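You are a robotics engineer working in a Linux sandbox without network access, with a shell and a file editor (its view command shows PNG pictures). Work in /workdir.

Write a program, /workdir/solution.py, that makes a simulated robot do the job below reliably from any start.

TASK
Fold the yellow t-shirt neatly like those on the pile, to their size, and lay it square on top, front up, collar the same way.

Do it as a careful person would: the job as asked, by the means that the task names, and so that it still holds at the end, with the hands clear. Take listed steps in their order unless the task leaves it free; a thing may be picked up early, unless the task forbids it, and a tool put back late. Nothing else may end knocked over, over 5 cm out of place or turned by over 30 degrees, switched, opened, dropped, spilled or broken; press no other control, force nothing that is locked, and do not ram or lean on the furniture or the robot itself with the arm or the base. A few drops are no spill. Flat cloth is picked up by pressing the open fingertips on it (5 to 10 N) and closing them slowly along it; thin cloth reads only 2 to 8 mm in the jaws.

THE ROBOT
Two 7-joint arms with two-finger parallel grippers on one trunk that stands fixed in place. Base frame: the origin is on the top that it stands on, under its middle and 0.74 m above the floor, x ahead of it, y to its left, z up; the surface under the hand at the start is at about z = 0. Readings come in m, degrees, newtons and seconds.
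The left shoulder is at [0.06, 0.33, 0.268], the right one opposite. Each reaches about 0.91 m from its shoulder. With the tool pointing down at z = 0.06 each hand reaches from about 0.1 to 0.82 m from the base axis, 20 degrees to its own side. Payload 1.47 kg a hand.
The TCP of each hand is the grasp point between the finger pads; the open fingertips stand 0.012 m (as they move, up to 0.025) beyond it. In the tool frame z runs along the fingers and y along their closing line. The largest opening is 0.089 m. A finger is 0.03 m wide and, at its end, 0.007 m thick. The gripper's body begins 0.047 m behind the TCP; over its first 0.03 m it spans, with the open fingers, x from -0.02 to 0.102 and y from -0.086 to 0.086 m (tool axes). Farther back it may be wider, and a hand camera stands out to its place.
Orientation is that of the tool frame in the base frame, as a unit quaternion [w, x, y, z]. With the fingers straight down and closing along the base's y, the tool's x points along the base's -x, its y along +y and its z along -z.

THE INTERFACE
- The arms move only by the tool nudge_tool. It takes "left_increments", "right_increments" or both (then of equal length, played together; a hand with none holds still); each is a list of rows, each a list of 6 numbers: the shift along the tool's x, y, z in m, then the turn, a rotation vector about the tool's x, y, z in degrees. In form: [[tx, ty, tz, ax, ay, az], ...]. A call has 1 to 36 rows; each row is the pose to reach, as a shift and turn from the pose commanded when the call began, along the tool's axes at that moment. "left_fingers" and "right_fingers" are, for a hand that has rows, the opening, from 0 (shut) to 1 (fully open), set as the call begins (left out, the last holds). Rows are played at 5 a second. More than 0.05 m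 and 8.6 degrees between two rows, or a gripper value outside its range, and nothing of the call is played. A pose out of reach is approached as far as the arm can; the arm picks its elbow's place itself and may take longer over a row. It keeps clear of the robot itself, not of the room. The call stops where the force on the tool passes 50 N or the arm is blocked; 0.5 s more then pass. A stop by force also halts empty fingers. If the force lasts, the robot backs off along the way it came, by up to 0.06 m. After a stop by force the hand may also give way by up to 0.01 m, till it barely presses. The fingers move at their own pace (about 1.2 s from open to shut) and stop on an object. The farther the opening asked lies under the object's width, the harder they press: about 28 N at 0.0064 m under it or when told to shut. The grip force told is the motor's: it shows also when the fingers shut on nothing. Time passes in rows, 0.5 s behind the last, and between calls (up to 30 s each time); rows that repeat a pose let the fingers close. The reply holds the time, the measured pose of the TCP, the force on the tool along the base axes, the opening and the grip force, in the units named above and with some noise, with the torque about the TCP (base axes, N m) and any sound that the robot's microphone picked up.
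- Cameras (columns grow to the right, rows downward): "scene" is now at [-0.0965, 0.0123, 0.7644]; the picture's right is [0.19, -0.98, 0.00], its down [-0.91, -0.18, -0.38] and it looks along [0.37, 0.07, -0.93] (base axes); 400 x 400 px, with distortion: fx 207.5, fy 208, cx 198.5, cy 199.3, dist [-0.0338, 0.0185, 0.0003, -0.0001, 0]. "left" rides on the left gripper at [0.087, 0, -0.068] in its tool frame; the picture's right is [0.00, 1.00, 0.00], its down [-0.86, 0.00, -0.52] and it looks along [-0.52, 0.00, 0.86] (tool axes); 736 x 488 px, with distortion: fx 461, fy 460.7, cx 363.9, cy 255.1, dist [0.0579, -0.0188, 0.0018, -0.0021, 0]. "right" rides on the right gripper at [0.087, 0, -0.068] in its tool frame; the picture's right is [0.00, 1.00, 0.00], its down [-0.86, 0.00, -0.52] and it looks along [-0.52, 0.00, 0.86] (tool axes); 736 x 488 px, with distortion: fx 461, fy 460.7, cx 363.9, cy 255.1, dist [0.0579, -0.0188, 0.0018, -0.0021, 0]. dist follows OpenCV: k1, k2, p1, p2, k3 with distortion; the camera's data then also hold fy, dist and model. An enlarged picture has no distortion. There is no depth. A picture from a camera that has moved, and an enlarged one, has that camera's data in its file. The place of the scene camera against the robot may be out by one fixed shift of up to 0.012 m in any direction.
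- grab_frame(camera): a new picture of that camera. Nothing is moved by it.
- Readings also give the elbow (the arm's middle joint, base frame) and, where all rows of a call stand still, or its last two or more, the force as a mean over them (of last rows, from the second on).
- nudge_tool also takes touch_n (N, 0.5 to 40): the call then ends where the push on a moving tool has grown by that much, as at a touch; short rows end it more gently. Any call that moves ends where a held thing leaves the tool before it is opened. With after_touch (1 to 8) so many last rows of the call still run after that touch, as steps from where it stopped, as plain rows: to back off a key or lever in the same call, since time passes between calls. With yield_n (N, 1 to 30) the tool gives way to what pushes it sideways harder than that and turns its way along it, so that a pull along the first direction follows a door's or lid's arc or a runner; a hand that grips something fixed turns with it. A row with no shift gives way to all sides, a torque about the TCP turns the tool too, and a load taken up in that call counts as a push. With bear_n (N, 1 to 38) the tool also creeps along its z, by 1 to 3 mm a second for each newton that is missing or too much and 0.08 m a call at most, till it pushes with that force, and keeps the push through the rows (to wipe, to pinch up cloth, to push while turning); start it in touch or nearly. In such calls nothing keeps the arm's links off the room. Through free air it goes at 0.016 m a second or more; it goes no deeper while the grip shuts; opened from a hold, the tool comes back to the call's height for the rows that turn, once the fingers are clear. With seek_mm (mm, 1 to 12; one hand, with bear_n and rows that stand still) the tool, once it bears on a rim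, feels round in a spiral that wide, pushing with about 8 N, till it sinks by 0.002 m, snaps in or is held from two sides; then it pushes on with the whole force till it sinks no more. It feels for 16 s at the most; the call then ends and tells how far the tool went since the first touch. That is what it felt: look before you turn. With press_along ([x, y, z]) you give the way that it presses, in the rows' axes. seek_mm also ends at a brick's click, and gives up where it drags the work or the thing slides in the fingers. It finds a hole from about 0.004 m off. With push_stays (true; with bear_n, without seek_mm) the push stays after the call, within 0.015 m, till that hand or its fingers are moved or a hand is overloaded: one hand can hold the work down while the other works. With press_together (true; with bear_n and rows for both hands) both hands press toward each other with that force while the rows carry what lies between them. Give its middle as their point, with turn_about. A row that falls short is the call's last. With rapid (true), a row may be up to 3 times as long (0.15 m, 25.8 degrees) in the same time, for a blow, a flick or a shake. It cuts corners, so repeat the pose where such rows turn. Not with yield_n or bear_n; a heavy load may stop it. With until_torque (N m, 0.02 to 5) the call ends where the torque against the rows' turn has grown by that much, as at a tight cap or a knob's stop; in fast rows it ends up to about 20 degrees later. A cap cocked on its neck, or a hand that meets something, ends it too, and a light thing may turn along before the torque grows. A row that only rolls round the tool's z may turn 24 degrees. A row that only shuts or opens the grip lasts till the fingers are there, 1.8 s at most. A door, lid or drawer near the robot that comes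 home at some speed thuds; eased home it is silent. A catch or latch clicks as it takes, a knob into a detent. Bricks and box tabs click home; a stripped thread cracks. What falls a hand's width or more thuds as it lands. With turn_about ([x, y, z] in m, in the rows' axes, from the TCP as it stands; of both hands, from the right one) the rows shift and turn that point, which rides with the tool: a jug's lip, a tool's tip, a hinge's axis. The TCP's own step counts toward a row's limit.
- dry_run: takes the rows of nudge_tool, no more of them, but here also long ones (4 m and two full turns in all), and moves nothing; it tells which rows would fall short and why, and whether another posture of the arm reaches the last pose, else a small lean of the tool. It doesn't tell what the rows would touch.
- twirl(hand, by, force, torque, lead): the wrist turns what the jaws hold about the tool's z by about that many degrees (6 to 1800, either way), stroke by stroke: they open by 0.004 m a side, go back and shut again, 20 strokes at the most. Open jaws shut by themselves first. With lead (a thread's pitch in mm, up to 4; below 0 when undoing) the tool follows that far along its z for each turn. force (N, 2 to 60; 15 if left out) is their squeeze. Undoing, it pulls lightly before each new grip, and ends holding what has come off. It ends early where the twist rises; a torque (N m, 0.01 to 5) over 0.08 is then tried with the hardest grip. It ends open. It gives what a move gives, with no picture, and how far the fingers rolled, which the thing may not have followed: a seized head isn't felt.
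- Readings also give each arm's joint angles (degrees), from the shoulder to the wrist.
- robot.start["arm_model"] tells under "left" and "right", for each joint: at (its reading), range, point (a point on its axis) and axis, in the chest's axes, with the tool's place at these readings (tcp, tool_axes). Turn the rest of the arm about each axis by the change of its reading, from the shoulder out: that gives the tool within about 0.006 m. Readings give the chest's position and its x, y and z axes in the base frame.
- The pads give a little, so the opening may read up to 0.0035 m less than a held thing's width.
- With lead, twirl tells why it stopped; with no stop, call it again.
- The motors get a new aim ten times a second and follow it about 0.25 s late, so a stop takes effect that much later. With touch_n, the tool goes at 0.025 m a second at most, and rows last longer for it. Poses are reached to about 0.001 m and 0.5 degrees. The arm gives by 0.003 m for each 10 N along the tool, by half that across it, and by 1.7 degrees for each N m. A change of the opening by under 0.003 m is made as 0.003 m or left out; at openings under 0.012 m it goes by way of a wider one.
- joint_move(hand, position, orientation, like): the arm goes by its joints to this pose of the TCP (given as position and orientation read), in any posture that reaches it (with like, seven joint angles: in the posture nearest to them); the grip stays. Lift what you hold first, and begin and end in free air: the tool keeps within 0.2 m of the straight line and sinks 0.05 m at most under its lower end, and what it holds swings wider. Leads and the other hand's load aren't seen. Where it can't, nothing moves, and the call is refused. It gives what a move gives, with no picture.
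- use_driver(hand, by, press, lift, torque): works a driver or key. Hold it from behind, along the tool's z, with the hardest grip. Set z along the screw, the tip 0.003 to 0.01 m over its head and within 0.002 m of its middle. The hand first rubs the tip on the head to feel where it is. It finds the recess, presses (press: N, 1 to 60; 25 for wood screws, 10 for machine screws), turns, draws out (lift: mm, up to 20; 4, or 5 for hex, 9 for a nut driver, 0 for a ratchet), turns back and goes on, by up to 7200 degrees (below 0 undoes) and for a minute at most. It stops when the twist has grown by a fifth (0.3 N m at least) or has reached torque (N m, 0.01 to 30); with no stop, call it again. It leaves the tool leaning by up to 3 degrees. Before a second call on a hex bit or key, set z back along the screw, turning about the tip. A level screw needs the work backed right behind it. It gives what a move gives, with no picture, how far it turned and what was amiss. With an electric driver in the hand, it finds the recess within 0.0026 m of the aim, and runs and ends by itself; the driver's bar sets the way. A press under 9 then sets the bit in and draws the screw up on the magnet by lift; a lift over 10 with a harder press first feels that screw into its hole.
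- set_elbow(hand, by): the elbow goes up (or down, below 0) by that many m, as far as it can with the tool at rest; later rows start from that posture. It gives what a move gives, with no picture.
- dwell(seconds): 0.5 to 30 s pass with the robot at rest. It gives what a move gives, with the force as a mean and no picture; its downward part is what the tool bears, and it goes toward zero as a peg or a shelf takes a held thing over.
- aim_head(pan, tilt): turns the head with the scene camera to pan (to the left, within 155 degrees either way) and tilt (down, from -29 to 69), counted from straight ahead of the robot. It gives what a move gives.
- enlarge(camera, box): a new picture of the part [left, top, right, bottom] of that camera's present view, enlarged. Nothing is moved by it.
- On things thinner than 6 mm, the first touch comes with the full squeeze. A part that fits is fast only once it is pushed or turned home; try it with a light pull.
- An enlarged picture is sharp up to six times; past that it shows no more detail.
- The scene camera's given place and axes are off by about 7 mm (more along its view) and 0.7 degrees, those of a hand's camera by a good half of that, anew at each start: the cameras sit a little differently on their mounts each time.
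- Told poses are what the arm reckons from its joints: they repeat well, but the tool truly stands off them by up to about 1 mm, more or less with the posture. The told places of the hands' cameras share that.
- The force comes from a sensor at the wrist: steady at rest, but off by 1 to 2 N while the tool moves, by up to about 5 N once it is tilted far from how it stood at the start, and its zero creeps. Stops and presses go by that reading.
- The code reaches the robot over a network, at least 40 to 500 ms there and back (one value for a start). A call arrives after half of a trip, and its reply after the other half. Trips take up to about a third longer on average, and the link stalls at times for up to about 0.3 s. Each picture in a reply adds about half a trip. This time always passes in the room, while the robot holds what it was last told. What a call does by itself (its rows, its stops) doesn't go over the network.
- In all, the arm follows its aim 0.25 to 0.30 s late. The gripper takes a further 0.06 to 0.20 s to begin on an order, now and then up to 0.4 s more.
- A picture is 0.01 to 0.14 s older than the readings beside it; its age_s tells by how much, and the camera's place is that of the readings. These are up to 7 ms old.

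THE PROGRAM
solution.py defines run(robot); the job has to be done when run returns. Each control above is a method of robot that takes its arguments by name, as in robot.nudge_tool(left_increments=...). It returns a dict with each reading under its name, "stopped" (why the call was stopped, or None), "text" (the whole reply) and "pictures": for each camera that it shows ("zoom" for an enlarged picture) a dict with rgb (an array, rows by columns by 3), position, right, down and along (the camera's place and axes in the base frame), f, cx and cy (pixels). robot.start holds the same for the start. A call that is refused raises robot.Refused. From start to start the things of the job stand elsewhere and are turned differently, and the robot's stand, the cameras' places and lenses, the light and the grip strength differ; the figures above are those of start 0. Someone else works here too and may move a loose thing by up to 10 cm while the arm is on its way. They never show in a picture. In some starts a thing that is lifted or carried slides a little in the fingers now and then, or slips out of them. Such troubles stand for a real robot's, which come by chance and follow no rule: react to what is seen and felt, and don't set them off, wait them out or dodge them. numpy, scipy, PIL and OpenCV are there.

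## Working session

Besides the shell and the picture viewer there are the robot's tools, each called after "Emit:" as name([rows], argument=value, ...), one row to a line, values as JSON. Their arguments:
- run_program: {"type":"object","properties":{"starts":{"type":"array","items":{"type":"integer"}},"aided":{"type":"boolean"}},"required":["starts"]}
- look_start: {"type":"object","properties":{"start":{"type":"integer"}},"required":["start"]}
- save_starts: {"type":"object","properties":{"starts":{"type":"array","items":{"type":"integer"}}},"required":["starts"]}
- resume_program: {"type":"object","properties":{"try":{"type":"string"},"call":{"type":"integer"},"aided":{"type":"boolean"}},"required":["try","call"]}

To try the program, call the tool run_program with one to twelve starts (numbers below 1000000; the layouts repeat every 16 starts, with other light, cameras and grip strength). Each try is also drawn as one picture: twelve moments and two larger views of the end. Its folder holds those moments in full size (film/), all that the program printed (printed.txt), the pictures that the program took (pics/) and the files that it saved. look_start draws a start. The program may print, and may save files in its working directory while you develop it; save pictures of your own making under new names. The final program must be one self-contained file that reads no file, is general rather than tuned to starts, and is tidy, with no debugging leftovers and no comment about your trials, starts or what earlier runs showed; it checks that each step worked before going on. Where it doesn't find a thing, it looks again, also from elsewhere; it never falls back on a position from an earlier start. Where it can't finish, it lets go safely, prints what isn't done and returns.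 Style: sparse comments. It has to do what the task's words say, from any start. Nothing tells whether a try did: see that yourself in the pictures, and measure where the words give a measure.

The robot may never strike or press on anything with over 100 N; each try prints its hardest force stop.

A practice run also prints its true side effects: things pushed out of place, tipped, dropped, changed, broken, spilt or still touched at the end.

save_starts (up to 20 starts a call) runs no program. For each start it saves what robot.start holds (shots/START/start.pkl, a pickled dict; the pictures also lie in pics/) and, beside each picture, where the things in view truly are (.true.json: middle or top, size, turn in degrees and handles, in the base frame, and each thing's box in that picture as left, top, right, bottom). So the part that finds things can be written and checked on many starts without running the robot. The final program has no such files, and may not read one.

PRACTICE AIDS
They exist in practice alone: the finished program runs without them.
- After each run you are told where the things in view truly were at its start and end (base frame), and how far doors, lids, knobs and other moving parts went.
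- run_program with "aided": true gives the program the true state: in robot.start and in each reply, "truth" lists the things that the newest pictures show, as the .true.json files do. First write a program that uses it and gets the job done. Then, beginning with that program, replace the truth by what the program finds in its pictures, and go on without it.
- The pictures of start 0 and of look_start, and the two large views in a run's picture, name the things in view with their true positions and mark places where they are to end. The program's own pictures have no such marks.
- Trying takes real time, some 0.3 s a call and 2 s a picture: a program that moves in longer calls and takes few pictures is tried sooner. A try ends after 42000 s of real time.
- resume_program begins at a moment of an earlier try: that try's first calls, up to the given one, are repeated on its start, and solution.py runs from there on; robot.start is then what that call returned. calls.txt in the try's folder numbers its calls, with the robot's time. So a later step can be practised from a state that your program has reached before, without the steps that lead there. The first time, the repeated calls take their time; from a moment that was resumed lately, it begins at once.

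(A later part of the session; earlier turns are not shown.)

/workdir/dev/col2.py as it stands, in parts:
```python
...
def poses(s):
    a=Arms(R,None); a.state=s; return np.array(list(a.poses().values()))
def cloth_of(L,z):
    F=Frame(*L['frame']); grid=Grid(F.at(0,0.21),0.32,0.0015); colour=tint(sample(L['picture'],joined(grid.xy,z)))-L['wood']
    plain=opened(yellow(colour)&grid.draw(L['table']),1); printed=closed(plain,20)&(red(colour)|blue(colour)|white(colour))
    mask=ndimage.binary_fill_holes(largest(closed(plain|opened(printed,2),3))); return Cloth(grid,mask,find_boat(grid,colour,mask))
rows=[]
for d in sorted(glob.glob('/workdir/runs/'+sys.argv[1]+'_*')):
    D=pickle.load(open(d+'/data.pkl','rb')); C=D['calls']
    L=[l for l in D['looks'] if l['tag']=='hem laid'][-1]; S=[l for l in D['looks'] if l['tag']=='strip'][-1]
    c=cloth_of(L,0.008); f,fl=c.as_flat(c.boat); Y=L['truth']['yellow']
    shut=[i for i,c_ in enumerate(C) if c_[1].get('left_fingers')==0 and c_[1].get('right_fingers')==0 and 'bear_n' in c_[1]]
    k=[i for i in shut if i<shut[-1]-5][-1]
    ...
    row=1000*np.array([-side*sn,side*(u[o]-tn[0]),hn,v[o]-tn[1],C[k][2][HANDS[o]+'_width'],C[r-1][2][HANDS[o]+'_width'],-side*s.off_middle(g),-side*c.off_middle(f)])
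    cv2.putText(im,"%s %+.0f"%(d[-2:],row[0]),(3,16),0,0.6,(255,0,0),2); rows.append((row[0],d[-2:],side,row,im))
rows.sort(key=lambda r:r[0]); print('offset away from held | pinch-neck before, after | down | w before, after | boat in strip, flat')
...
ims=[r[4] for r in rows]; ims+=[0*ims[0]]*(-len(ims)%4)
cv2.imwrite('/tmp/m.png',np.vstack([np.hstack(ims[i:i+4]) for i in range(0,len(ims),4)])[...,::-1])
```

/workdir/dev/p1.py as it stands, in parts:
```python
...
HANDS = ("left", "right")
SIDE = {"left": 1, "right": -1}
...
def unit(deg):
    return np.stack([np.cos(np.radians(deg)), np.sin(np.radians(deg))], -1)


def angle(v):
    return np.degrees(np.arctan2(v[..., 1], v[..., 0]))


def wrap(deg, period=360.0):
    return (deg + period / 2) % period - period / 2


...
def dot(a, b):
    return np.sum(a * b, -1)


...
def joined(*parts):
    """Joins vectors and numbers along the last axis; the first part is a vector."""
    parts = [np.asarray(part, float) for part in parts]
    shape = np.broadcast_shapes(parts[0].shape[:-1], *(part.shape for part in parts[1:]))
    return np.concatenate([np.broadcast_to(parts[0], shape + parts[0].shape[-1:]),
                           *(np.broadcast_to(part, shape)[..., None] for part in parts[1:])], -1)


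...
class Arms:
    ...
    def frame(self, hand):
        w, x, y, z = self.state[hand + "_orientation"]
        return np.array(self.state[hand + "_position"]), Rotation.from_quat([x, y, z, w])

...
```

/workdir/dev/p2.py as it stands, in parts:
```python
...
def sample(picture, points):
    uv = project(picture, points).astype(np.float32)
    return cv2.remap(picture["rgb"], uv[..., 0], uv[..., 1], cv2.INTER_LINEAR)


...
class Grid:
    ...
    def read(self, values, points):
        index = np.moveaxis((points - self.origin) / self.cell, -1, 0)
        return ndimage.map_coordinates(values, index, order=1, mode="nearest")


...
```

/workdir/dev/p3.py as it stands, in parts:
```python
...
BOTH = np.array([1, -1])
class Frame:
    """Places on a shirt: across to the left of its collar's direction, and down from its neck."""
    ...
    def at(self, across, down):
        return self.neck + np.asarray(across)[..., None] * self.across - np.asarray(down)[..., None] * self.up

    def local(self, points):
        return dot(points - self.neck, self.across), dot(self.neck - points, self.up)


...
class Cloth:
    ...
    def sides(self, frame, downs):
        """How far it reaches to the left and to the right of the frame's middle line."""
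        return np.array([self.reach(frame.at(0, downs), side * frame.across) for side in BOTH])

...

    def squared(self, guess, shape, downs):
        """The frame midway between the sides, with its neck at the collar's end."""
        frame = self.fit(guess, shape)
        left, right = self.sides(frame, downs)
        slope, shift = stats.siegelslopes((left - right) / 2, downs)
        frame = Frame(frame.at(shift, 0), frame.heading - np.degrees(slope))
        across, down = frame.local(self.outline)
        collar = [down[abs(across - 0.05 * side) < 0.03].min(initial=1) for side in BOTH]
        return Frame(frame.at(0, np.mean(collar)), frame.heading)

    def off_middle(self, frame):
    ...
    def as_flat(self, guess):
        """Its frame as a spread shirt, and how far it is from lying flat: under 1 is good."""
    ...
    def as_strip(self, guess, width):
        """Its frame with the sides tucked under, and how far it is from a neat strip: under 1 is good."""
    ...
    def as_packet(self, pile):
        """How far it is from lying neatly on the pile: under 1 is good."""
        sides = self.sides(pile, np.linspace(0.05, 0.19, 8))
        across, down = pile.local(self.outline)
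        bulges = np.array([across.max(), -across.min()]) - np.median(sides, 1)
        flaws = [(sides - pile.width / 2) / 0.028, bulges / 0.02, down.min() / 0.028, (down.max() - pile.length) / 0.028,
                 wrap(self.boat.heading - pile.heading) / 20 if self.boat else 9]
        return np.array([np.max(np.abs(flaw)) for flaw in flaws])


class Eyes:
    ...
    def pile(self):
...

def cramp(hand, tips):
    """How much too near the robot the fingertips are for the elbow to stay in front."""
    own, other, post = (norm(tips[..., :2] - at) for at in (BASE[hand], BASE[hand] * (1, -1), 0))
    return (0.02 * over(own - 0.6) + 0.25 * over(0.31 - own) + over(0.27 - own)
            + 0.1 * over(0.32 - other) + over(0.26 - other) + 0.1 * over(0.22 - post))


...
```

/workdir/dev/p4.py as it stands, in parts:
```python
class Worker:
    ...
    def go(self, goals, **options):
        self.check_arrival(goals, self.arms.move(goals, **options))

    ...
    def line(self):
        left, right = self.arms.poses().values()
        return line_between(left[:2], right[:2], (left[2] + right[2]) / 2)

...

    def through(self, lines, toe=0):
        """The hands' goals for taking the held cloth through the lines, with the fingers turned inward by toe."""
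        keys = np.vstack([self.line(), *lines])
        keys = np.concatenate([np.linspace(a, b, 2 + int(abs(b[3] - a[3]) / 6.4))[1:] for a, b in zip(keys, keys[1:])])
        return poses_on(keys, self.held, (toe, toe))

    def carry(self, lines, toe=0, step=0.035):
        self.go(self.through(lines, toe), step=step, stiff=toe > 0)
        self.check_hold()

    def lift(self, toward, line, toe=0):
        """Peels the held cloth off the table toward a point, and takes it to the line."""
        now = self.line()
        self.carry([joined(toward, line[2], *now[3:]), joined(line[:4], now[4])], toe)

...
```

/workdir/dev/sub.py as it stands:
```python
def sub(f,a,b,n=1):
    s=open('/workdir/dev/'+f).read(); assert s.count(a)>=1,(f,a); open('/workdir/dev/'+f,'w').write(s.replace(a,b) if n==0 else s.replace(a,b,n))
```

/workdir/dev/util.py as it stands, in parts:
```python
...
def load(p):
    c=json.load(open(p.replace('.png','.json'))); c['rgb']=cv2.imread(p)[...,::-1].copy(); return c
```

View /tmp/m1.png

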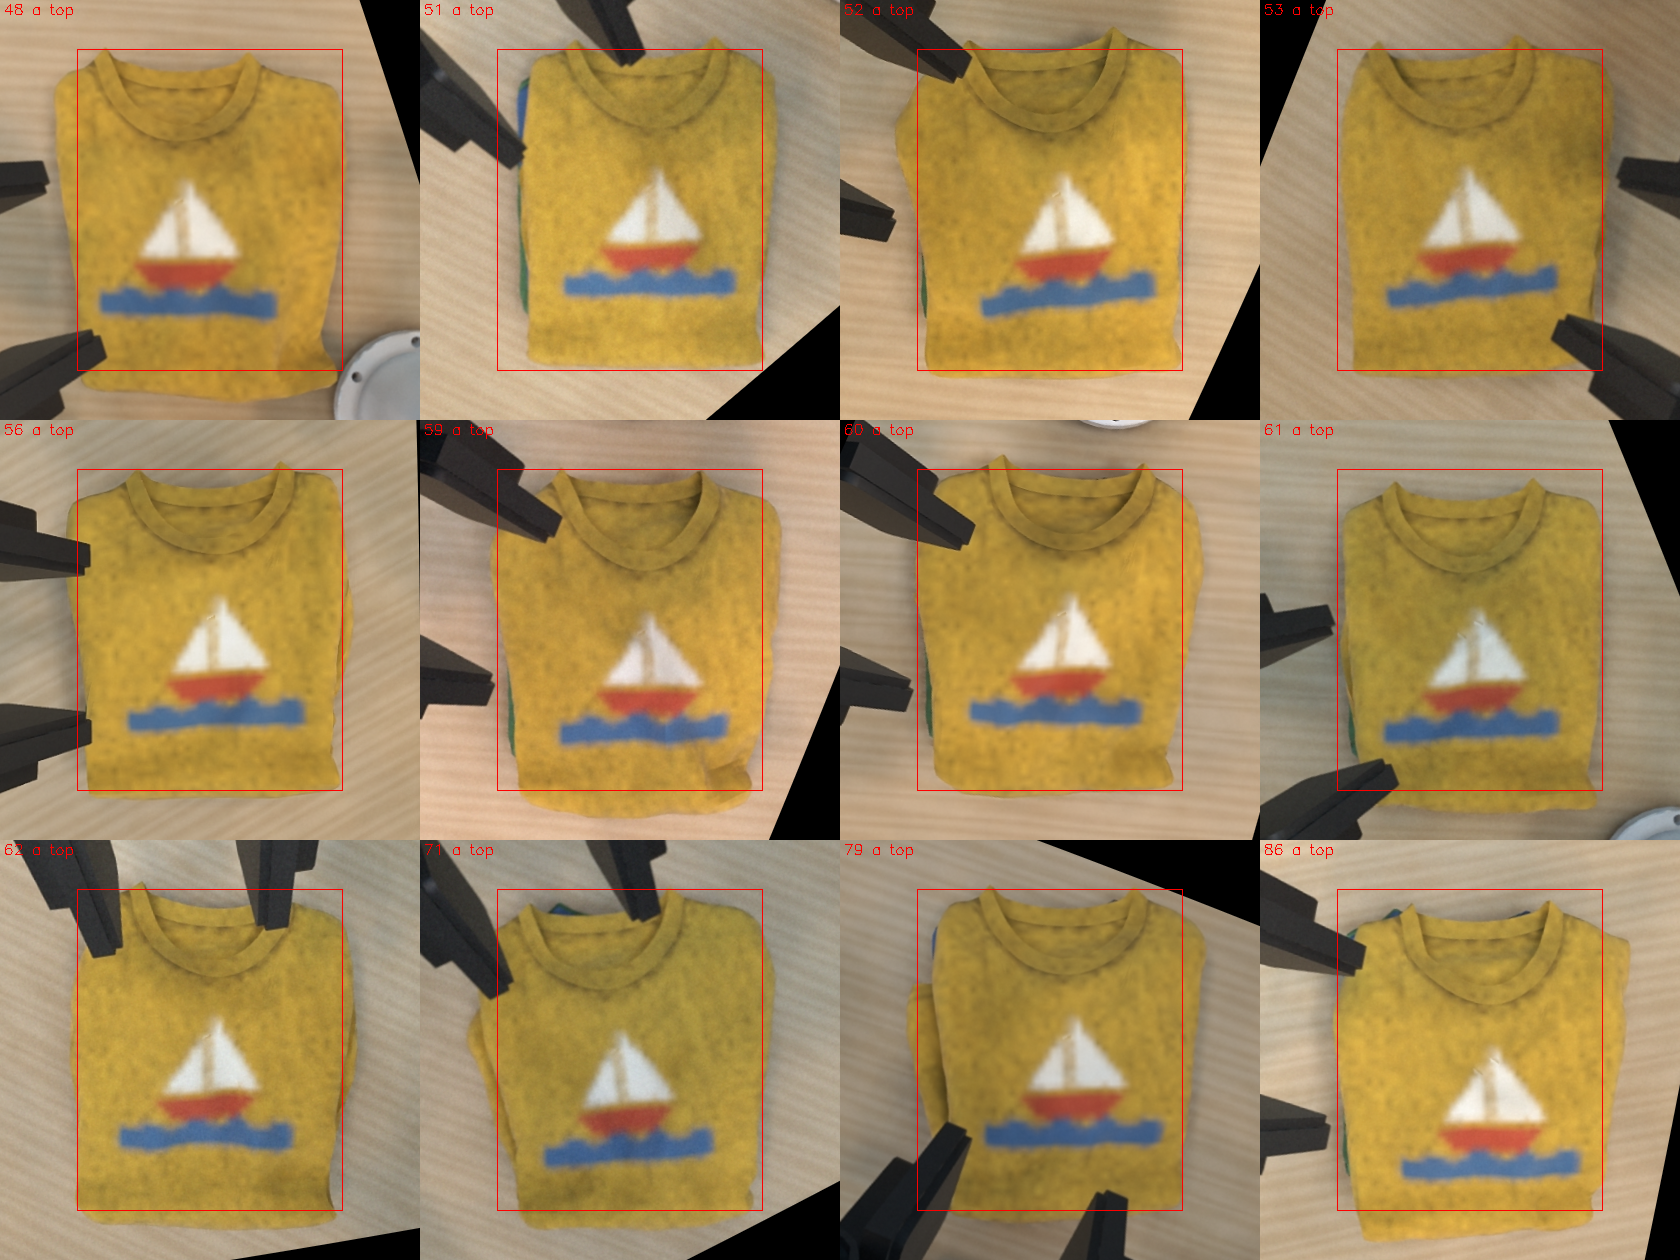

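View /tmp/m2.png

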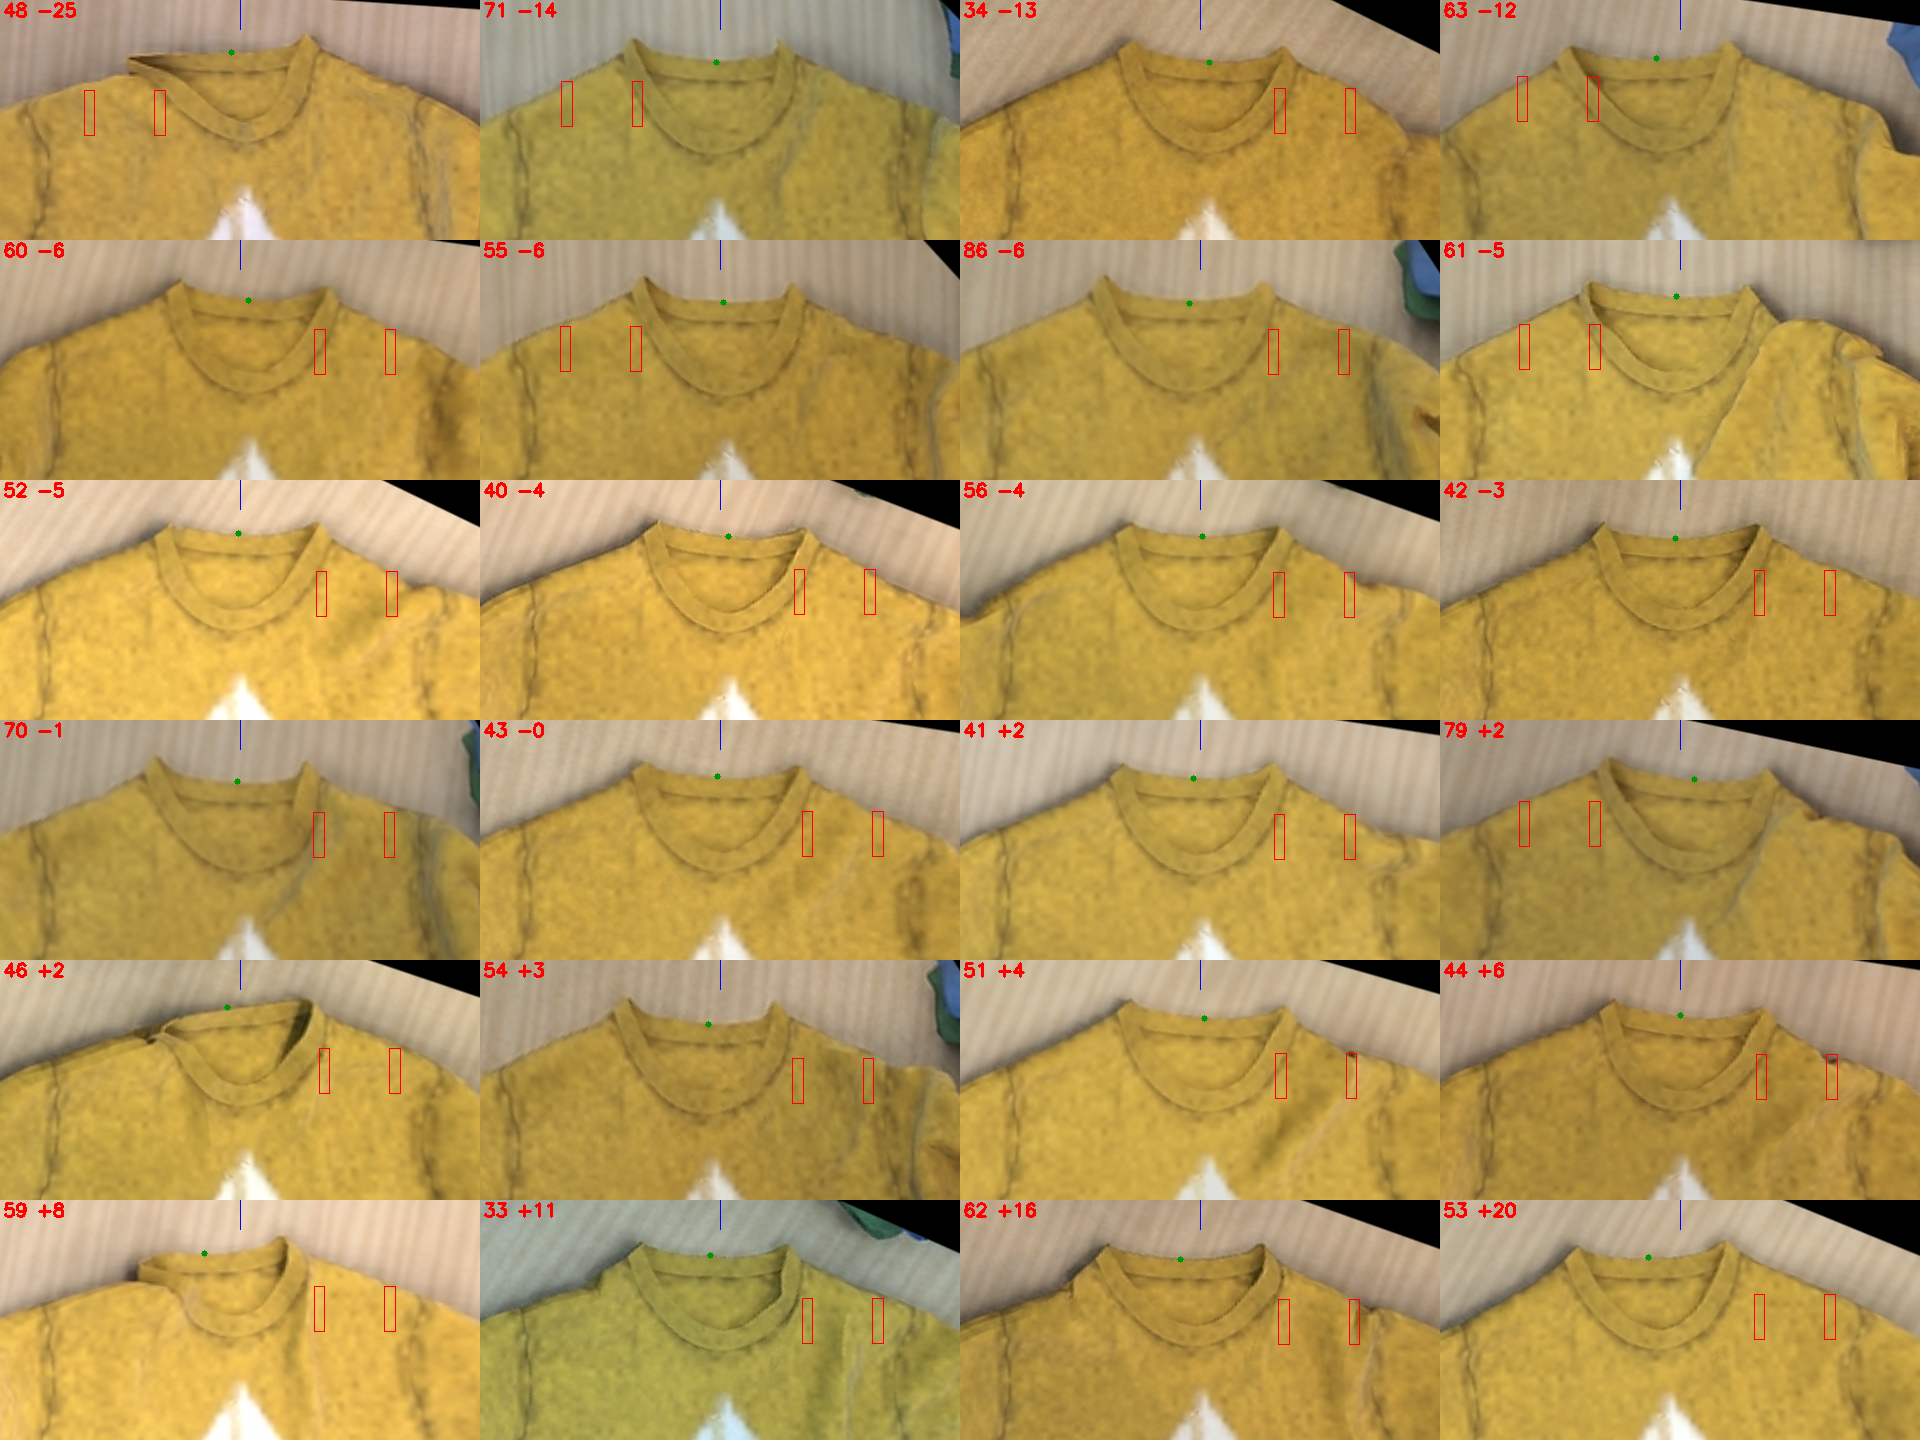

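```bash
cd /workdir; cat > dev/col3.py <<'EOF'
import sys,pickle,glob,numpy as np
exec(open('/workdir/dev/col2.py').read().split("rows=[]")[0])
rows=[]
for d in sorted(glob.glob('/workdir/runs/'+sys.argv[1]+'_*')):
    D=pickle.load(open(d+'/data.pkl','rb')); C=D['calls']
    try: L=[l for l in D['looks'] if l['tag']=='hem laid'][-1]; S=[l for l in D['looks'] if l['tag']=='strip'][-1]
    except IndexError: continue
    c=cloth_of(L,0.008); f,fl=c.as_flat(c.boat); Y=L['truth']['yellow']
    shut=[i for i,c_ in enumerate(C) if c_[1].get('left_fingers')==0 and c_[1].get('right_fingers')==0 and 'bear_n' in c_[1]]
    k=[i for i in shut if i<shut[-1]-5][-1]
    q=poses(C[k][2]); u,v=f.local(q[:,:2]); o=np.argmin(v); side=np.sign(u[o]); tn=f.local(np.array(Y['neck'][:2]))
    s=cloth_of(S,0.012); g=s.as_strip(s.boat,0.189)[0]; sn=g.local(np.array(S['truth']['yellow']['neck'][:2]))[0]
    def tips(c,f,k=0.2):
        a,dn=f.local(c.outline)
        return np.array([(lambda i:(a[i],dn[i]))(np.argmin(np.where(abs(a*t-0.05)<0.035,dn-k*t*a,9))) for t in BOTH])
    T=tips(c,f); near=T[0 if side>0 else 1]; TS=tips(s,g,0.05)
    N=480; U,V=np.meshgrid(np.linspace(0.16,-0.16,N),np.linspace(-0.03,0.13,N//2)); im=sample(L['picture'],joined(f.at(U,V),0.006)).copy()
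    px=lambda a,b:(int((0.16-a)/0.32*N),int((b+0.03)/0.32*N))
    for t in T: cv2.circle(im,px(*t),3,(255,0,0),-1)
    row=1000*np.array([-side*sn,side*(u[o]-tn[0]),side*(u[o]-near[0]),side*(u[o]-T[:,0].mean()),side*u[o],side*u[1-o],T[0,0]-T[1,0],-side*TS[:,0].mean(),side/1000])
    cv2.putText(im,"%s %+.0f"%(d[-2:],row[0]),(3,16),0,0.6,(255,0,0),2); rows.append((row[0],d[-2:],side,row,im))
rows.sort(key=lambda r:r[0]); print('offset away from held | pinch-neck, -near tip, -mid tips, u collar, u hem, tips apart, strip tips offset')
for r in rows: print(r[1],r[2],r[3])
R_=np.array([r[3] for r in rows]); print(R_.mean(0),R_.std(0)); np.set_printoptions(precision=2); print(np.corrcoef(R_.T)[0],np.corrcoef(R_.T)[7])
for cols in ([2],[3],[2,3],[2,8],[2,3,8]):
    A=np.c_[R_[:,cols],np.ones(len(R_))]; x=np.linalg.lstsq(A,R_[:,0],rcond=None)[0]; print(cols,x,(A@x-R_[:,0]).std())
ims=[r[4] for r in rows]; ims+=[0*ims[0]]*(-len(ims)%4)
cv2.imwrite('/tmp/m.png',cv2.resize(np.vstack([np.hstack(ims[i:i+4]) for i in range(0,len(ims),4)])[...,::-1],None,fx=0.7,fy=0.7))
EOF
python3 dev/col3.py '01[67]'
```

```text
offset away from held | pinch-neck, -near tip, -mid tips, u collar, u hem, tips apart, strip tips offset
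48 1.0 [-25.1  71.1   5.5  64.2  77.   77.3 117.5 -27.4   1. ]
71 1.0 [-13.7  76.2  21.5  71.7  78.4  78.3 100.5 -15.7   1. ]
34 -1.0 [-12.8  70.7  21.2  71.3  76.8  80.6 100.   -9.1  -1. ]
63 1.0 [-12.4  65.9  11.4  63.9  81.4  77.3 105.   -8.9   1. ]
60 -1.0 [-6.4 71.1 20.6 69.4 76.8 78.4 97.6 -6.  -1. ]
55 1.0 [ -6.2  81.7  27.5  78.7  79.5  77.3 102.3  -5.1   1. ]
86 -1.0 [ -5.8  79.4  28.9  82.5  72.6  77.8 107.1  -5.2  -1. ]
61 1.0 [ -5.   77.9  22.4  75.1  80.1  77.8 105.3  -5.6   1. ]
52 -1.0 [-4.6 78.9 28.4 76.8 77.7 79.2 97.  -3.1 -1. ]
40 -1.0 [-4.3 70.9 23.  71.1 76.4 77.1 96.2 -0.3 -1. ]
56 -1.0 [-4.2 74.8 27.7 75.1 76.2 78.7 94.8 -1.8 -1. ]
42 -1.0 [ -3.2  79.5  24.4  76.6  76.4  79.4 104.4  -1.9  -1. ]
70 -1.0 [ -1.   77.5  30.   80.5  76.1  77.5 100.8   1.2  -1. ]
43 -1.0 [-0.  83.7 31.9 81.5 81.8 76.9 99.1  1.  -1. ]
41 -1.0 [  2.2  80.7  27.9  77.9  76.6  77.9 100.1   4.2  -1. ]
79 1.0 [  2.4  89.8  35.2  87.4  80.2  77.4 104.3   5.4   1. ]
46 -1.0 [ 2.5 87.8 40.6 76.5 79.7 77.4 71.7 -0.3 -1. ]
54 -1.0 [  2.9  83.2  36.7  87.1  75.5  77.2 100.8   6.3  -1. ]
51 -1.0 [  4.   74.6  21.5  73.4  77.4  78.6 103.8   5.4  -1. ]
44 -1.0 [  5.6  77.5  21.   73.1  77.8  77.5 104.2   5.2  -1. ]
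59 -1.0 [  8.4 100.4  47.5  88.4  76.4  79.   81.9   0.5  -1. ]
33 -1.0 [ 11.4  88.3  38.2  86.6  81.9  76.1  96.7 -12.   -1. ]
62 -1.0 [ 16.2  92.8  39.8  90.8  79.7  77.6 102.   16.8  -1. ]
53 -1.0 [20.4 97.1 48.5 96.5 76.4 78.5 95.9 14.4 -1. ]
[-1.2 80.5 28.4 78.2 77.9 77.9 99.6 -1.7 -0.5] [ 9.7  8.5 10.1  8.1  2.2  0.9  8.4  9.1  0.9]
[ 1.    0.78  0.83  0.83  0.1  -0.15 -0.41  0.83 -0.52] [ 0.83  0.54  0.65  0.66 -0.07  0.02 -0.28  1.   -0.49]
[2] [  0.8  -24.03] 5.34424636674716
[3] [  1.   -79.16] 5.438291011706026
[2, 3] [  0.46   0.48 -51.34] 5.117932095363615
[2, 8] [  0.72  -2.11 -22.78] 5.087556797402371
[2, 3, 8] [  0.26   0.61  -2.65 -57.41] 4.709390787331004
```

View /tmp/m.png

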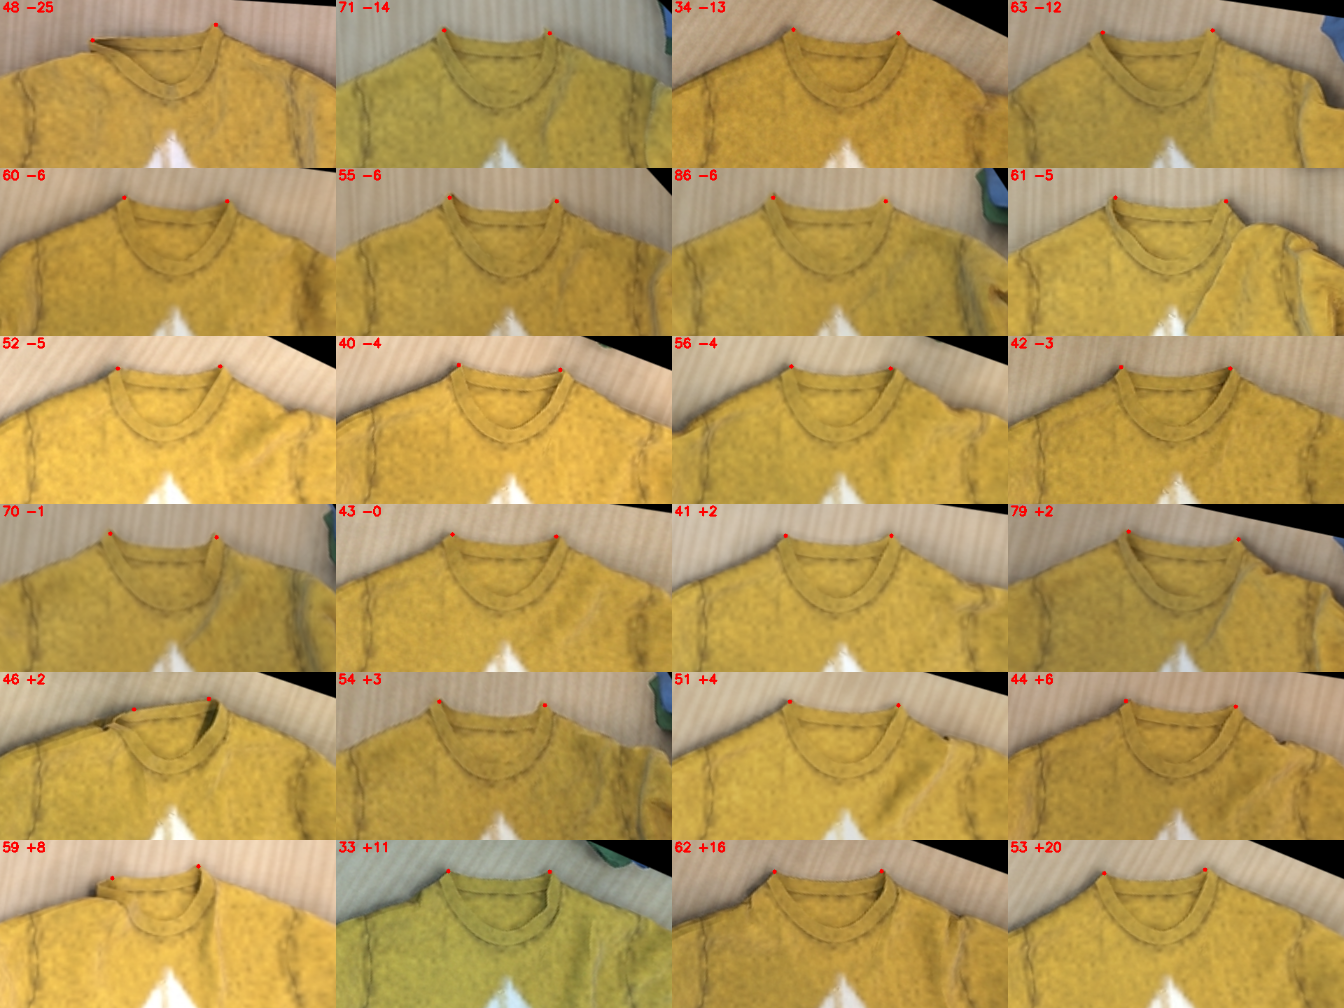

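```bash
cd /workdir; cat dev/ends.py; python3 dev/ends.py 017 48 51 52 53 56 59 60 61 62 71 79 86; cat dev/mock.py
```

```text
"""ends.py run starts: the packet in the true pile's frame"""
import sys,pickle,numpy as np
exec(''.join(open('/workdir/dev/'+f).read() for f in ('p1.py','p2.py','p3.py')))
np.set_printoptions(precision=3,suppress=True,linewidth=200)
for n in sys.argv[2:]:
    try: D=pickle.load(open(f'/workdir/runs/{sys.argv[1]}_start{n}/data.pkl','rb'))
    except Exception: continue
    for L in D['looks']:
        if not L['tag'].startswith('end') or not L['truth']: continue
        T=L['truth']; B=T.get('blue') or [l['truth']['blue'] for l in D['looks'] if 'blue' in l['truth']][-1]; Y=T['yellow']
        pass
        h=B['yaw']+90 if 'yaw' in B else B['turn']+90
        F=Frame(B['centre'][:2],h); loc=lambda p:np.array(F.local(np.array(p)[...,:2])).T
        c=loc(Y['corners']); 
        P=Frame(*L['pile'][:2])
        print(n,'across',np.array([c[:,0].min(),c[:,0].max()]),'down',np.array([c[:,1].min(),c[:,1].max()]),'neck',loc(Y['neck']),'top',Y['top_z'],'hem',loc(Y['own_corners'])[:2].ravel(),'| seen pile neck',loc(P.neck),'turn %.1f'%wrap(P.heading-h),np.array(L['pile'][2:]))
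48 across [-0.092  0.094] down [-0.1   0.12] neck [ 0.017 -0.102] top 0.08 hem [ 0.021 -0.044 -0.046 -0.03 ] | seen pile neck [ 0.001 -0.111] turn 0.3 [0.189 0.228]
48 across [-0.092  0.094] down [-0.1   0.12] neck [ 0.017 -0.102] top 0.08 hem [ 0.021 -0.044 -0.046 -0.03 ] | seen pile neck [ 0.001 -0.111] turn 0.3 [0.189 0.228]
51 across [-0.087  0.081] down [-0.109  0.11 ] neck [-0.006 -0.109] top 0.078 hem [ 0.047 -0.055 -0.039 -0.052] | seen pile neck [ 0.001 -0.116] turn 0.8 [0.189 0.228]
51 across [-0.087  0.082] down [-0.104  0.117] neck [-0.007 -0.108] top 0.074 hem [ 0.048 -0.056 -0.042 -0.052] | seen pile neck [ 0.    -0.116] turn 0.8 [0.189 0.228]
52 across [-0.097  0.088] down [-0.104  0.111] neck [ 0.002 -0.11 ] top 0.077 hem [ 0.037 -0.068 -0.022 -0.053] | seen pile neck [ 0.001 -0.114] turn 0.9 [0.188 0.229]
52 across [-0.097  0.088] down [-0.104  0.111] neck [ 0.002 -0.11 ] top 0.077 hem [ 0.037 -0.068 -0.022 -0.053] | seen pile neck [ 0.001 -0.114] turn 0.9 [0.188 0.229]
53 across [-0.096  0.077] down [-0.123  0.113] neck [ 0.021 -0.11 ] top 0.08 hem [ 0.043 -0.058 -0.026 -0.032] | seen pile neck [ 0.003 -0.117] turn 1.3 [0.189 0.229]
53 across [-0.096  0.077] down [-0.123  0.113] neck [ 0.021 -0.11 ] top 0.08 hem [ 0.043 -0.058 -0.026 -0.032] | seen pile neck [ 0.003 -0.117] turn 1.3 [0.189 0.229]
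56 across [-0.089  0.098] down [-0.105  0.114] neck [-0.002 -0.104] top 0.078 hem [ 0.066 -0.056 -0.06  -0.063] | seen pile neck [ 0.001 -0.114] turn 0.9 [0.189 0.228]
56 across [-0.089  0.1  ] down [-0.104  0.116] neck [-0.001 -0.104] top 0.073 hem [ 0.068 -0.058 -0.06  -0.065] | seen pile neck [ 0.001 -0.115] turn 0.9 [0.189 0.228]
59 across [-0.104  0.072] down [-0.122  0.107] neck [ 0.002 -0.112] top 0.084 hem [ 0.046 -0.06  -0.029 -0.057] | seen pile neck [ 0.002 -0.116] turn 1.4 [0.188 0.229]
59 across [-0.104  0.072] down [-0.122  0.107] neck [ 0.002 -0.112] top 0.084 hem [ 0.046 -0.06  -0.029 -0.057] | seen pile neck [ 0.002 -0.116] turn 1.4 [0.188 0.229]
60 across [-0.105  0.08 ] down [-0.1    0.109] neck [-0.018 -0.106] top 0.083 hem [ 0.039 -0.048 -0.07  -0.074] | seen pile neck [ 0.001 -0.115] turn 1.6 [0.19 0.23]
60 across [-0.105  0.08 ] down [-0.1    0.109] neck [-0.018 -0.106] top 0.083 hem [ 0.039 -0.048 -0.07  -0.074] | seen pile neck [ 0.001 -0.115] turn 1.6 [0.19 0.23]
61 across [-0.09   0.091] down [-0.093  0.116] neck [ 0.003 -0.1  ] top 0.079 hem [ 0.036 -0.043 -0.024 -0.038] | seen pile neck [ 0.003 -0.111] turn 1.2 [0.188 0.228]
61 across [-0.093  0.09 ] down [-0.092  0.122] neck [ 0.002 -0.101] top 0.073 hem [ 0.035 -0.045 -0.024 -0.039] | seen pile neck [ 0.003 -0.111] turn 1.2 [0.188 0.228]
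62 across [-0.094  0.092] down [-0.114  0.112] neck [ 0.004 -0.105] top 0.079 hem [ 0.065 -0.046 -0.059 -0.041] | seen pile neck [ 0.001 -0.114] turn -0.4 [0.19  0.229]
62 across [-0.095  0.093] down [-0.115  0.121] neck [ 0.003 -0.106] top 0.076 hem [ 0.065 -0.047 -0.061 -0.045] | seen pile neck [ 0.001 -0.115] turn -0.4 [0.19  0.229]
71 across [-0.091  0.104] down [-0.098  0.107] neck [ 0.018 -0.101] top 0.078 hem [ 0.099 -0.048 -0.039 -0.062] | seen pile neck [-0.001 -0.114] turn 1.2 [0.19  0.228]
71 across [-0.091  0.104] down [-0.098  0.107] neck [ 0.018 -0.101] top 0.078 hem [ 0.099 -0.048 -0.039 -0.062] | seen pile neck [-0.001 -0.114] turn 1.2 [0.19  0.228]
79 across [-0.104  0.078] down [-0.094  0.119] neck [-0.007 -0.098] top 0.078 hem [ 0.068 -0.046 -0.018 -0.051] | seen pile neck [-0.    -0.111] turn 0.5 [0.188 0.227]
79 across [-0.104  0.079] down [-0.093  0.126] neck [-0.006 -0.097] top 0.07 hem [ 0.069 -0.047 -0.018 -0.052] | seen pile neck [-0.    -0.111] turn 0.5 [0.188 0.227]
86 across [-0.115  0.076] down [-0.091  0.12 ] neck [-0.007 -0.099] top 0.082 hem [ 0.035 -0.044 -0.049 -0.059] | seen pile neck [-0.002 -0.112] turn 0.5 [0.19  0.227]
86 across [-0.115  0.076] down [-0.091  0.12 ] neck [-0.007 -0.099] top 0.082 hem [ 0.035 -0.044 -0.049 -0.059] | seen pile neck [-0.002 -0.112] turn 0.5 [0.19  0.227]
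import sys,pickle,os
os.chdir('/workdir/dev'); FLOOR=0.0
src=''.join(open(f).read() for f in ('p1.py','p2.py','p3.py','p4.py','p5.py','p6.py','dbg.py',sys.argv[1],'ghost.py'))
L=pickle.load(open('layouts.pkl','rb')); os.chdir('/tmp'); exec(compile(src,'sol','exec'))
class Robot:
    class Refused(Exception): pass
    def __init__(s,n):
        s.start=pickle.load(open(f'/workdir/shots/{n}/start.pkl','rb')); s.start.setdefault('stopped',None); s.s=dict(s.start)
        s.start['truth']=[L[n]['Y']]; s.tw={h:SIDE[h]*s.s[h+'_joint angles'][6] for h in HANDS}
    def aim_head(s,**k): return s.s
    def joint_move(s,hand,position,orientation,like):
        s.s=dict(s.s); s.s[hand+'_position']=position; s.s[hand+'_orientation']=orientation; s.s[hand+'_joint angles']=like; s.s['time_s']+=3.5
        return s.s
    def nudge_tool(s,**k):
        s.s=dict(s.s); a=Arms(s,None); a.state=s.s
        for h in HANDS:
            rows=k.get(h+'_increments')
            if not rows: continue
            assert len(rows)<=36
            p,R=a.frame(h); lp,lR=p,R; head=a.pose(h)[3]
            for r in rows:
                q,Q=p+R.apply(r[:3]),R*Rotation.from_rotvec(r[3:],degrees=True)
                assert norm(q-lp)<=0.05 and np.degrees((lR.inv()*Q).magnitude())<=8.6,(norm(q-lp),np.degrees((lR.inv()*Q).magnitude()))
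                lp,lR=q,Q; head+=wrap(angle(Q.apply([1,0,0]))-head)
            x,y,z,w=Q.as_quat(); s.s[h+'_position']=q; s.s[h+'_orientation']=[w,x,y,z]; s.s[h+'_joint angles']=[0]*6+[SIDE[h]*(head-azimuth(h,q))]; n=len(rows)
        s.s['time_s']+=0.2*n+0.7
        return s.s
Arms.swivel=lambda s,h:0.0
for n in map(int,sys.argv[2:]):
    l=L[n]; _LOG=open(f'/tmp/mock{n}.txt','w'); t0=time.time()
    def set_up(w):
        w.arms.table=l['table']; w.park(); w.eyes.scene={'position':np.array([-.083,0,.77])}; w.eyes.last=w.eyes.shirt=None
    def look(w):
        w.pile=Pile(l['pile']+0.1145*unit(l['p']),l['p'],0.189,0.229); c=np.array(l['Y']['centre'][:2]); a,b=(np.array(p[:2]) for p in l['Y']['own_corners'][2:])
        e=unit(angle(b-a)+10); g=Grid(c,0.2,0.0015); return Cloth(g,g.draw(np.array([c+.12*e,c+.09*left_of(e),c-.125*e,c-.09*left_of(e)])),None)
    Worker.set_up=set_up; Job.mock_look=look; Eyes.carved=lambda s,c,h:c
    CALLS.clear(); DATA["frames"]=[]; r=Robot(n); run(r); pickle.dump(DATA['frames'],open(f'/tmp/frames{n}.pkl','wb')); _LOG.close(); txt=open(f'/tmp/mock{n}.txt').read()
    print(n,'sim %.0f cpu %.0f'%(r.s['time_s'],time.time()-t0)); lines=txt.splitlines()
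    for i,x in enumerate(lines):
        if 'PLAN' in x or 'STEP' in x: print('  ',x,end='' if 'STEP' in x else '\n')
        if 'FAULTS' in x: print('  ',x,lines[i+1][:50])
    worst=max((norm(a.pose(h)[4:]),h,i) for i,c in enumerate(CALLS) for a in [Arms(r,None)] if not setattr(a,"state",c[2]) for h in HANDS); print("   WORST lean %.0f %s %d"%worst)
    C=CALLS; k=max(i for i,c in enumerate(C) if c[1].get('left_fingers')==0); s=''
    for c in C[k:]:
        if c[0]!='nudge_tool': continue
        a=Arms(r,None); a.state=c[2]; q=np.array(list(a.poses().values())); a=(q[0,:2]-q[1,:2]); a/=norm(a); up=-left_of(a); yaw=wrap(q[:,3]-angle(a),180)
        s+='|z%.2f o %d %d b %d %d y %d %d'%(q[0,2],q[0,4:]@a,-q[1,4:]@a,*(q[:,4:]@up),*yaw)
        if c[1].get('left_fingers'): break
    print('   LEANS',s)
    if 'Traceback' in txt: print(txt[txt.index('Traceback'):])
```

```bash
cd /workdir; cat > dev/drift.py <<'EOF'
import sys,pickle,glob,numpy as np
exec(open('/workdir/dev/col2.py').read().split("rows=[]")[0])
rows=[]
for d in sorted(glob.glob('/workdir/runs/'+sys.argv[1]+'_*')):
    D=pickle.load(open(d+'/data.pkl','rb')); C=D['calls']
    try: S=[l for l in D['looks'] if l['tag']=='strip'][-1]; E=[l for l in D['looks'] if l['tag']=='end'][0]
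    except IndexError: continue
    s=cloth_of(S,0.012); g=s.as_strip(s.boat,0.189)[0]
    shut=[i for i,c_ in enumerate(C) if c_[1].get('left_fingers')==0 and c_[1].get('right_fingers')==0 and 'bear_n' in c_[1]]
    k=shut[-1]; q=poses(C[k][2]); o=np.argsort(-g.local(q[:,:2])[0]); q=q[o]
    H=Frame(q[:,:2].mean(0),angle(q[0,:2]-q[1,:2])-90)
    mid=lambda c,F,dn:(lambda x:(x[0]-x[1]).mean()/2)(c.sides(F,np.array(dn)))
    up=mid(s,H,[-0.18,-0.165,-0.15]); at=mid(s,H,[-0.01,0,0.01]); hem=mid(s,H,[0.13,0.15,0.17])
    r=min(i for i,c_ in enumerate(C) if i>k and c_[1].get('left_fingers') and 'bear_n' not in c_[1]); e=poses(C[r-1][2])[o]
    G=Frame(e[:,:2].mean(0),angle(e[0,:2]-e[1,:2])-90); P=Frame(*E['pile'][:2])
    E=dict(E,frame=(P.neck,P.heading)); p=cloth_of(E,0.06)
    B=[l['truth']['blue'] for l in D['looks'] if l['truth'] and 'blue' in l['truth']][-1]; T=Frame(B['centre'][:2],B['yaw']+90)
    Y=E['truth']['yellow']; tn=G.local(np.array(Y['neck'][:2]))[0]; sn=H.local(np.array(S['truth']['yellow']['neck'][:2]))[0]
    he=G.local(np.array(Y['own_corners'])[:2,:2])[0].mean(); hs=H.local(np.array(S['truth']['yellow']['own_corners'])[:2,:2])[0].mean()
    toe=lambda q,F:np.array([-q[0,4:]@F.across,q[1,4:]@F.across])
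    yaw=lambda q,F:wrap(q[:,3]-F.heading-90,180)
    row=np.r_[1000*np.array([up,at,hem,mid(p,G,[-0.15,-0.135,-0.12]),mid(p,G,[-0.03,-0.015]),tn-sn,he-hs,T.local(G.neck)[0],q[0,2]-q[1,2],e[0,2]-e[1,2]]),wrap(G.heading-T.heading),toe(q,H),toe(e,G),yaw(q,H),yaw(e,G),wrap(H.heading-g.heading)]
    rows.append((d[-2:],row))
print('strip up at hem | packet up, fold | neck drift, hem drift | hands across, dz pinch, dz release | turn | toes pinch, release | yaws | H-g')
np.set_printoptions(precision=0,linewidth=200)
for n,r in sorted(rows,key=lambda r:r[1][5]): print(n,int(n)%16,'\t',' '.join('%4.0f'%v for v in r))
R_=np.array([r for n,r in rows]); np.set_printoptions(precision=1); print(R_.mean(0)); print(R_.std(0)); np.set_printoptions(precision=2); print(np.corrcoef(R_.T)[[3,5,6]])
EOF
python3 dev/drift.py '01[67]'
```

```text
strip up at hem | packet up, fold | neck drift, hem drift | hands across, dz pinch, dz release | turn | toes pinch, release | yaws | H-g
60 12 	    6    3   -6  -10   -3  -22    6   -5    0    1    2   11   15    9    8    2    2   -3    6   -2
33 1 	    1    3   -2   -5   -2  -21   -1   -2   -0   -0    1    0    0    7    7    1    1    0    1   -1
62 14 	    7    5    5   -2    3  -19   -4    2   -0    0   -1   10  -11    7    7    1  -10    1   -7   -0
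51 3 	    3    3   -6   -9   -3  -17   -6   -3   -0    0    1    0   -0    7    7    1    1    1    1   -1
44 12 	    3    2   -7   -9    1  -13   -5   -2   -3   -0    1    7   19    9    9    3    2   -0    7   -2
43 11 	    0    3    0   -1   -1  -11   -7   -2    1   -1    0   13   12    8    8    1    1    0    5   -1
59 11 	   -2    3    0    6   -2  -11    0   -3    2   -1    1   13   13    9    7    0    1   -3    3   -0
53 5 	    5    2   -2   -3    3  -11   -5   -2    1    3    2    1   -0    7    7    1    1    0    1   -1
40 8 	    7    6    2    1    5  -10    3   -4   -1   -0    1   11  -11    7    7    1   -9    2  -10   -1
48 0 	    8   -3    0    2    2  -10   -3   -0    1   -0    0   -0    0    7    6    0    0   -5    4   -1
46 14 	    3    6   -3   -1    1   -7   -8   -1   -1   -0    1   11  -11    7    6    1  -11    1  -11   -2
56 8 	    6    5    2    2    0   -6   -8   -4   -1    1    1   10   -9    7    7    1   -8    2   -9   -1
79 15 	   -1   -4   -2   -6    0   -5   23   -2   -0   -0    1   14   12   13   12    1    1  -21   -1   -1
41 9 	    5    2   -7   -1    0   -4   -2   -2    1    0    2    0    1    7    7   10    2   10    1   -2
34 2 	    3    1   -4   -6   -5   -3  -16   -2   -1    2    1    0   -0    7    7    1    1    1    0   -1
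42 10 	    2    1  -10    5   -2   -3   -1   -2   -0   -1    0    0   -0    7    7    2    1    3    2   -1
70 6 	   -7   -1   -3   -5   -4   -2   -6   -6   -1    3    2   15   12    7    7    0   -0    1   -1   -0
61 13 	   -1   -3    2   -2    0   -1    0   -2    0    0    1   -0    0    7    7    0    0   -1    1   -0
63 15 	    3   -4   -5    5   -1   -1   21   -1   -1    0    0   14   12   14   12    2    2  -21   -1   -2
52 4 	    4    2   -8    3   -4   -0    1   -2   -0    2    1    0    0    7    7    1    1    1    1   -2
86 6 	   -8   -1   -1  -11   -7    1  -17   -3   -1    1    1   15   12    7    7   -0   -0    1   -1    0
54 6 	   -2   -1   -9  -10    1    3    5   -3   -1    1    1   14   12   10    9    1    1    4   -3   -0
55 7 	    0   -2    1    2   -1    4  -15   -6   -1    1    1   12   14    7    7   -0   -0    1   -0    1
71 7 	    1   -2    0    9    2   11   27   -6   -0    0    1   13   14    8    7   -0   -0    1   -1    1
[ 2.   1.1 -2.7 -1.8 -0.7 -6.5 -0.8 -2.6 -0.3  0.5  1.   7.7  4.4  8.   7.5  1.3 -0.9 -1.  -0.5 -0.8]
[ 4.   3.   4.   5.5  2.7  8.2 11.   1.8  0.9  1.   0.6  6.1  9.1  1.8  1.5  2.1  4.   6.5  4.5  0.8]
[[ 0.26 -0.01  0.24  1.    0.33  0.34  0.34 -0.03  0.3  -0.18 -0.2  -0.02 -0.19 -0.04 -0.04 -0.02 -0.17 -0.08 -0.17  0.21]
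 [-0.44 -0.58 -0.09  0.34 -0.1   1.    0.19 -0.4  -0.16  0.24  0.07  0.23  0.25  0.1   0.12 -0.08  0.14  0.   -0.15  0.47]
 [ 0.08 -0.38 -0.1   0.34  0.36  0.19  1.   -0.07  0.08 -0.25 -0.03  0.27  0.27  0.65  0.65  0.02  0.18 -0.59  0.04  0.04]]
```

```bash
cd /workdir/dev; mkdir -p old/e12; cp p?.py e11.py photo.py old/e12/; cat > ed13.py <<'EOF'
from sub import sub
sub('p3.py','''        across, down = frame.local(self.outline)
        collar = [down[abs(across - 0.05 * side) < 0.03].min(initial=1) for side in BOTH]
        return Frame(frame.at(0, np.mean(collar)), frame.heading)
''','''        return Frame(frame.at(0, self.collar(frame)[1]), frame.heading)
''')
sub('p3.py','''    def squared(self, guess, shape, downs):''','''    def collar(self, frame):
        """The middle between the collar's two tips, as (across, down)."""
        across, down = frame.local(self.outline)
        tips = [np.argmin(np.where(abs(side * across - 0.05) < 0.035, down - 0.2 * side * across, 1)) for side in BOTH]
        return across[tips].mean(), down[tips].mean()

    def squared(self, guess, shape, downs):''')
sub('p3.py','''        sides = self.sides(pile, np.linspace(0.05, 0.19, 8))
        across, down = pile.local(self.outline)
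        bulges = np.array([across.max(), -across.min()]) - np.median(sides, 1)
        flaws = [(sides - pile.width / 2) / 0.028, bulges / 0.02, down.min() / 0.028, (down.max() - pile.length) / 0.028,
''','''        across, down = pile.local(self.outline)
        sides = np.median(self.sides(pile, np.linspace(0.05, 0.19, 8)), 1)
        widest = np.array([across.max(), -across.min()])
        flaws = [(np.append(sides, widest) - pile.width / 2) / 0.028, (widest - sides) / 0.02, down.min() / 0.028, (down.max() - pile.length) / 0.028,
''')
sub('p4.py','''    def through(self, lines, toe=0):
        """The hands' goals for taking the held cloth through the lines, with the fingers turned inward by toe."""''','''    def through(self, lines, toes=(0, 0)):
        """The hands' goals for taking the held cloth through the lines, with the fingers leaning inward by the toes."""''')
sub('p4.py','self.held, (toe, toe))','self.held, toes)')
sub('p4.py','''    def carry(self, lines, toe=0, step=0.035):
        self.go(self.through(lines, toe), step=step, stiff=toe > 0)''','''    def carry(self, lines, toes=(0, 0), step=0.035):
        self.go(self.through(lines, toes), step=step, stiff=any(toes))''')
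sub('p4.py','def lift(self, toward, line, toe=0):','def lift(self, toward, line, toes=(0, 0)):')
sub('p4.py','joined(line[:4], now[4])], toe)','joined(line[:4], now[4])], toes)')
sub('p3.py','''def cramp(hand, tips):''','''def toes_of(poses, turn):
    return np.array([dot(poses[hand][..., 4:], unit(turn - 90 * SIDE[hand])).mean() for hand in HANDS])


def cramp(hand, tips):''')
EOF
python3 ed13.py; grep -n "let_go" p4.py p5.py
```

```text
p4.py:149:    def let_go(self, away=(0, 0, 0), opening=0.05):
p4.py:162:        self.let_go()
p5.py:66:        self.let_go()
p5.py:94:        self.let_go()
p5.py:122:        self.let_go(away=(*(0.04 * plan.frame.up), 0.006), opening=0.025)
p5.py:143:        self.let_go(away=(*(0.025 * plan.frame.up), 0.02), opening=0.032)
```

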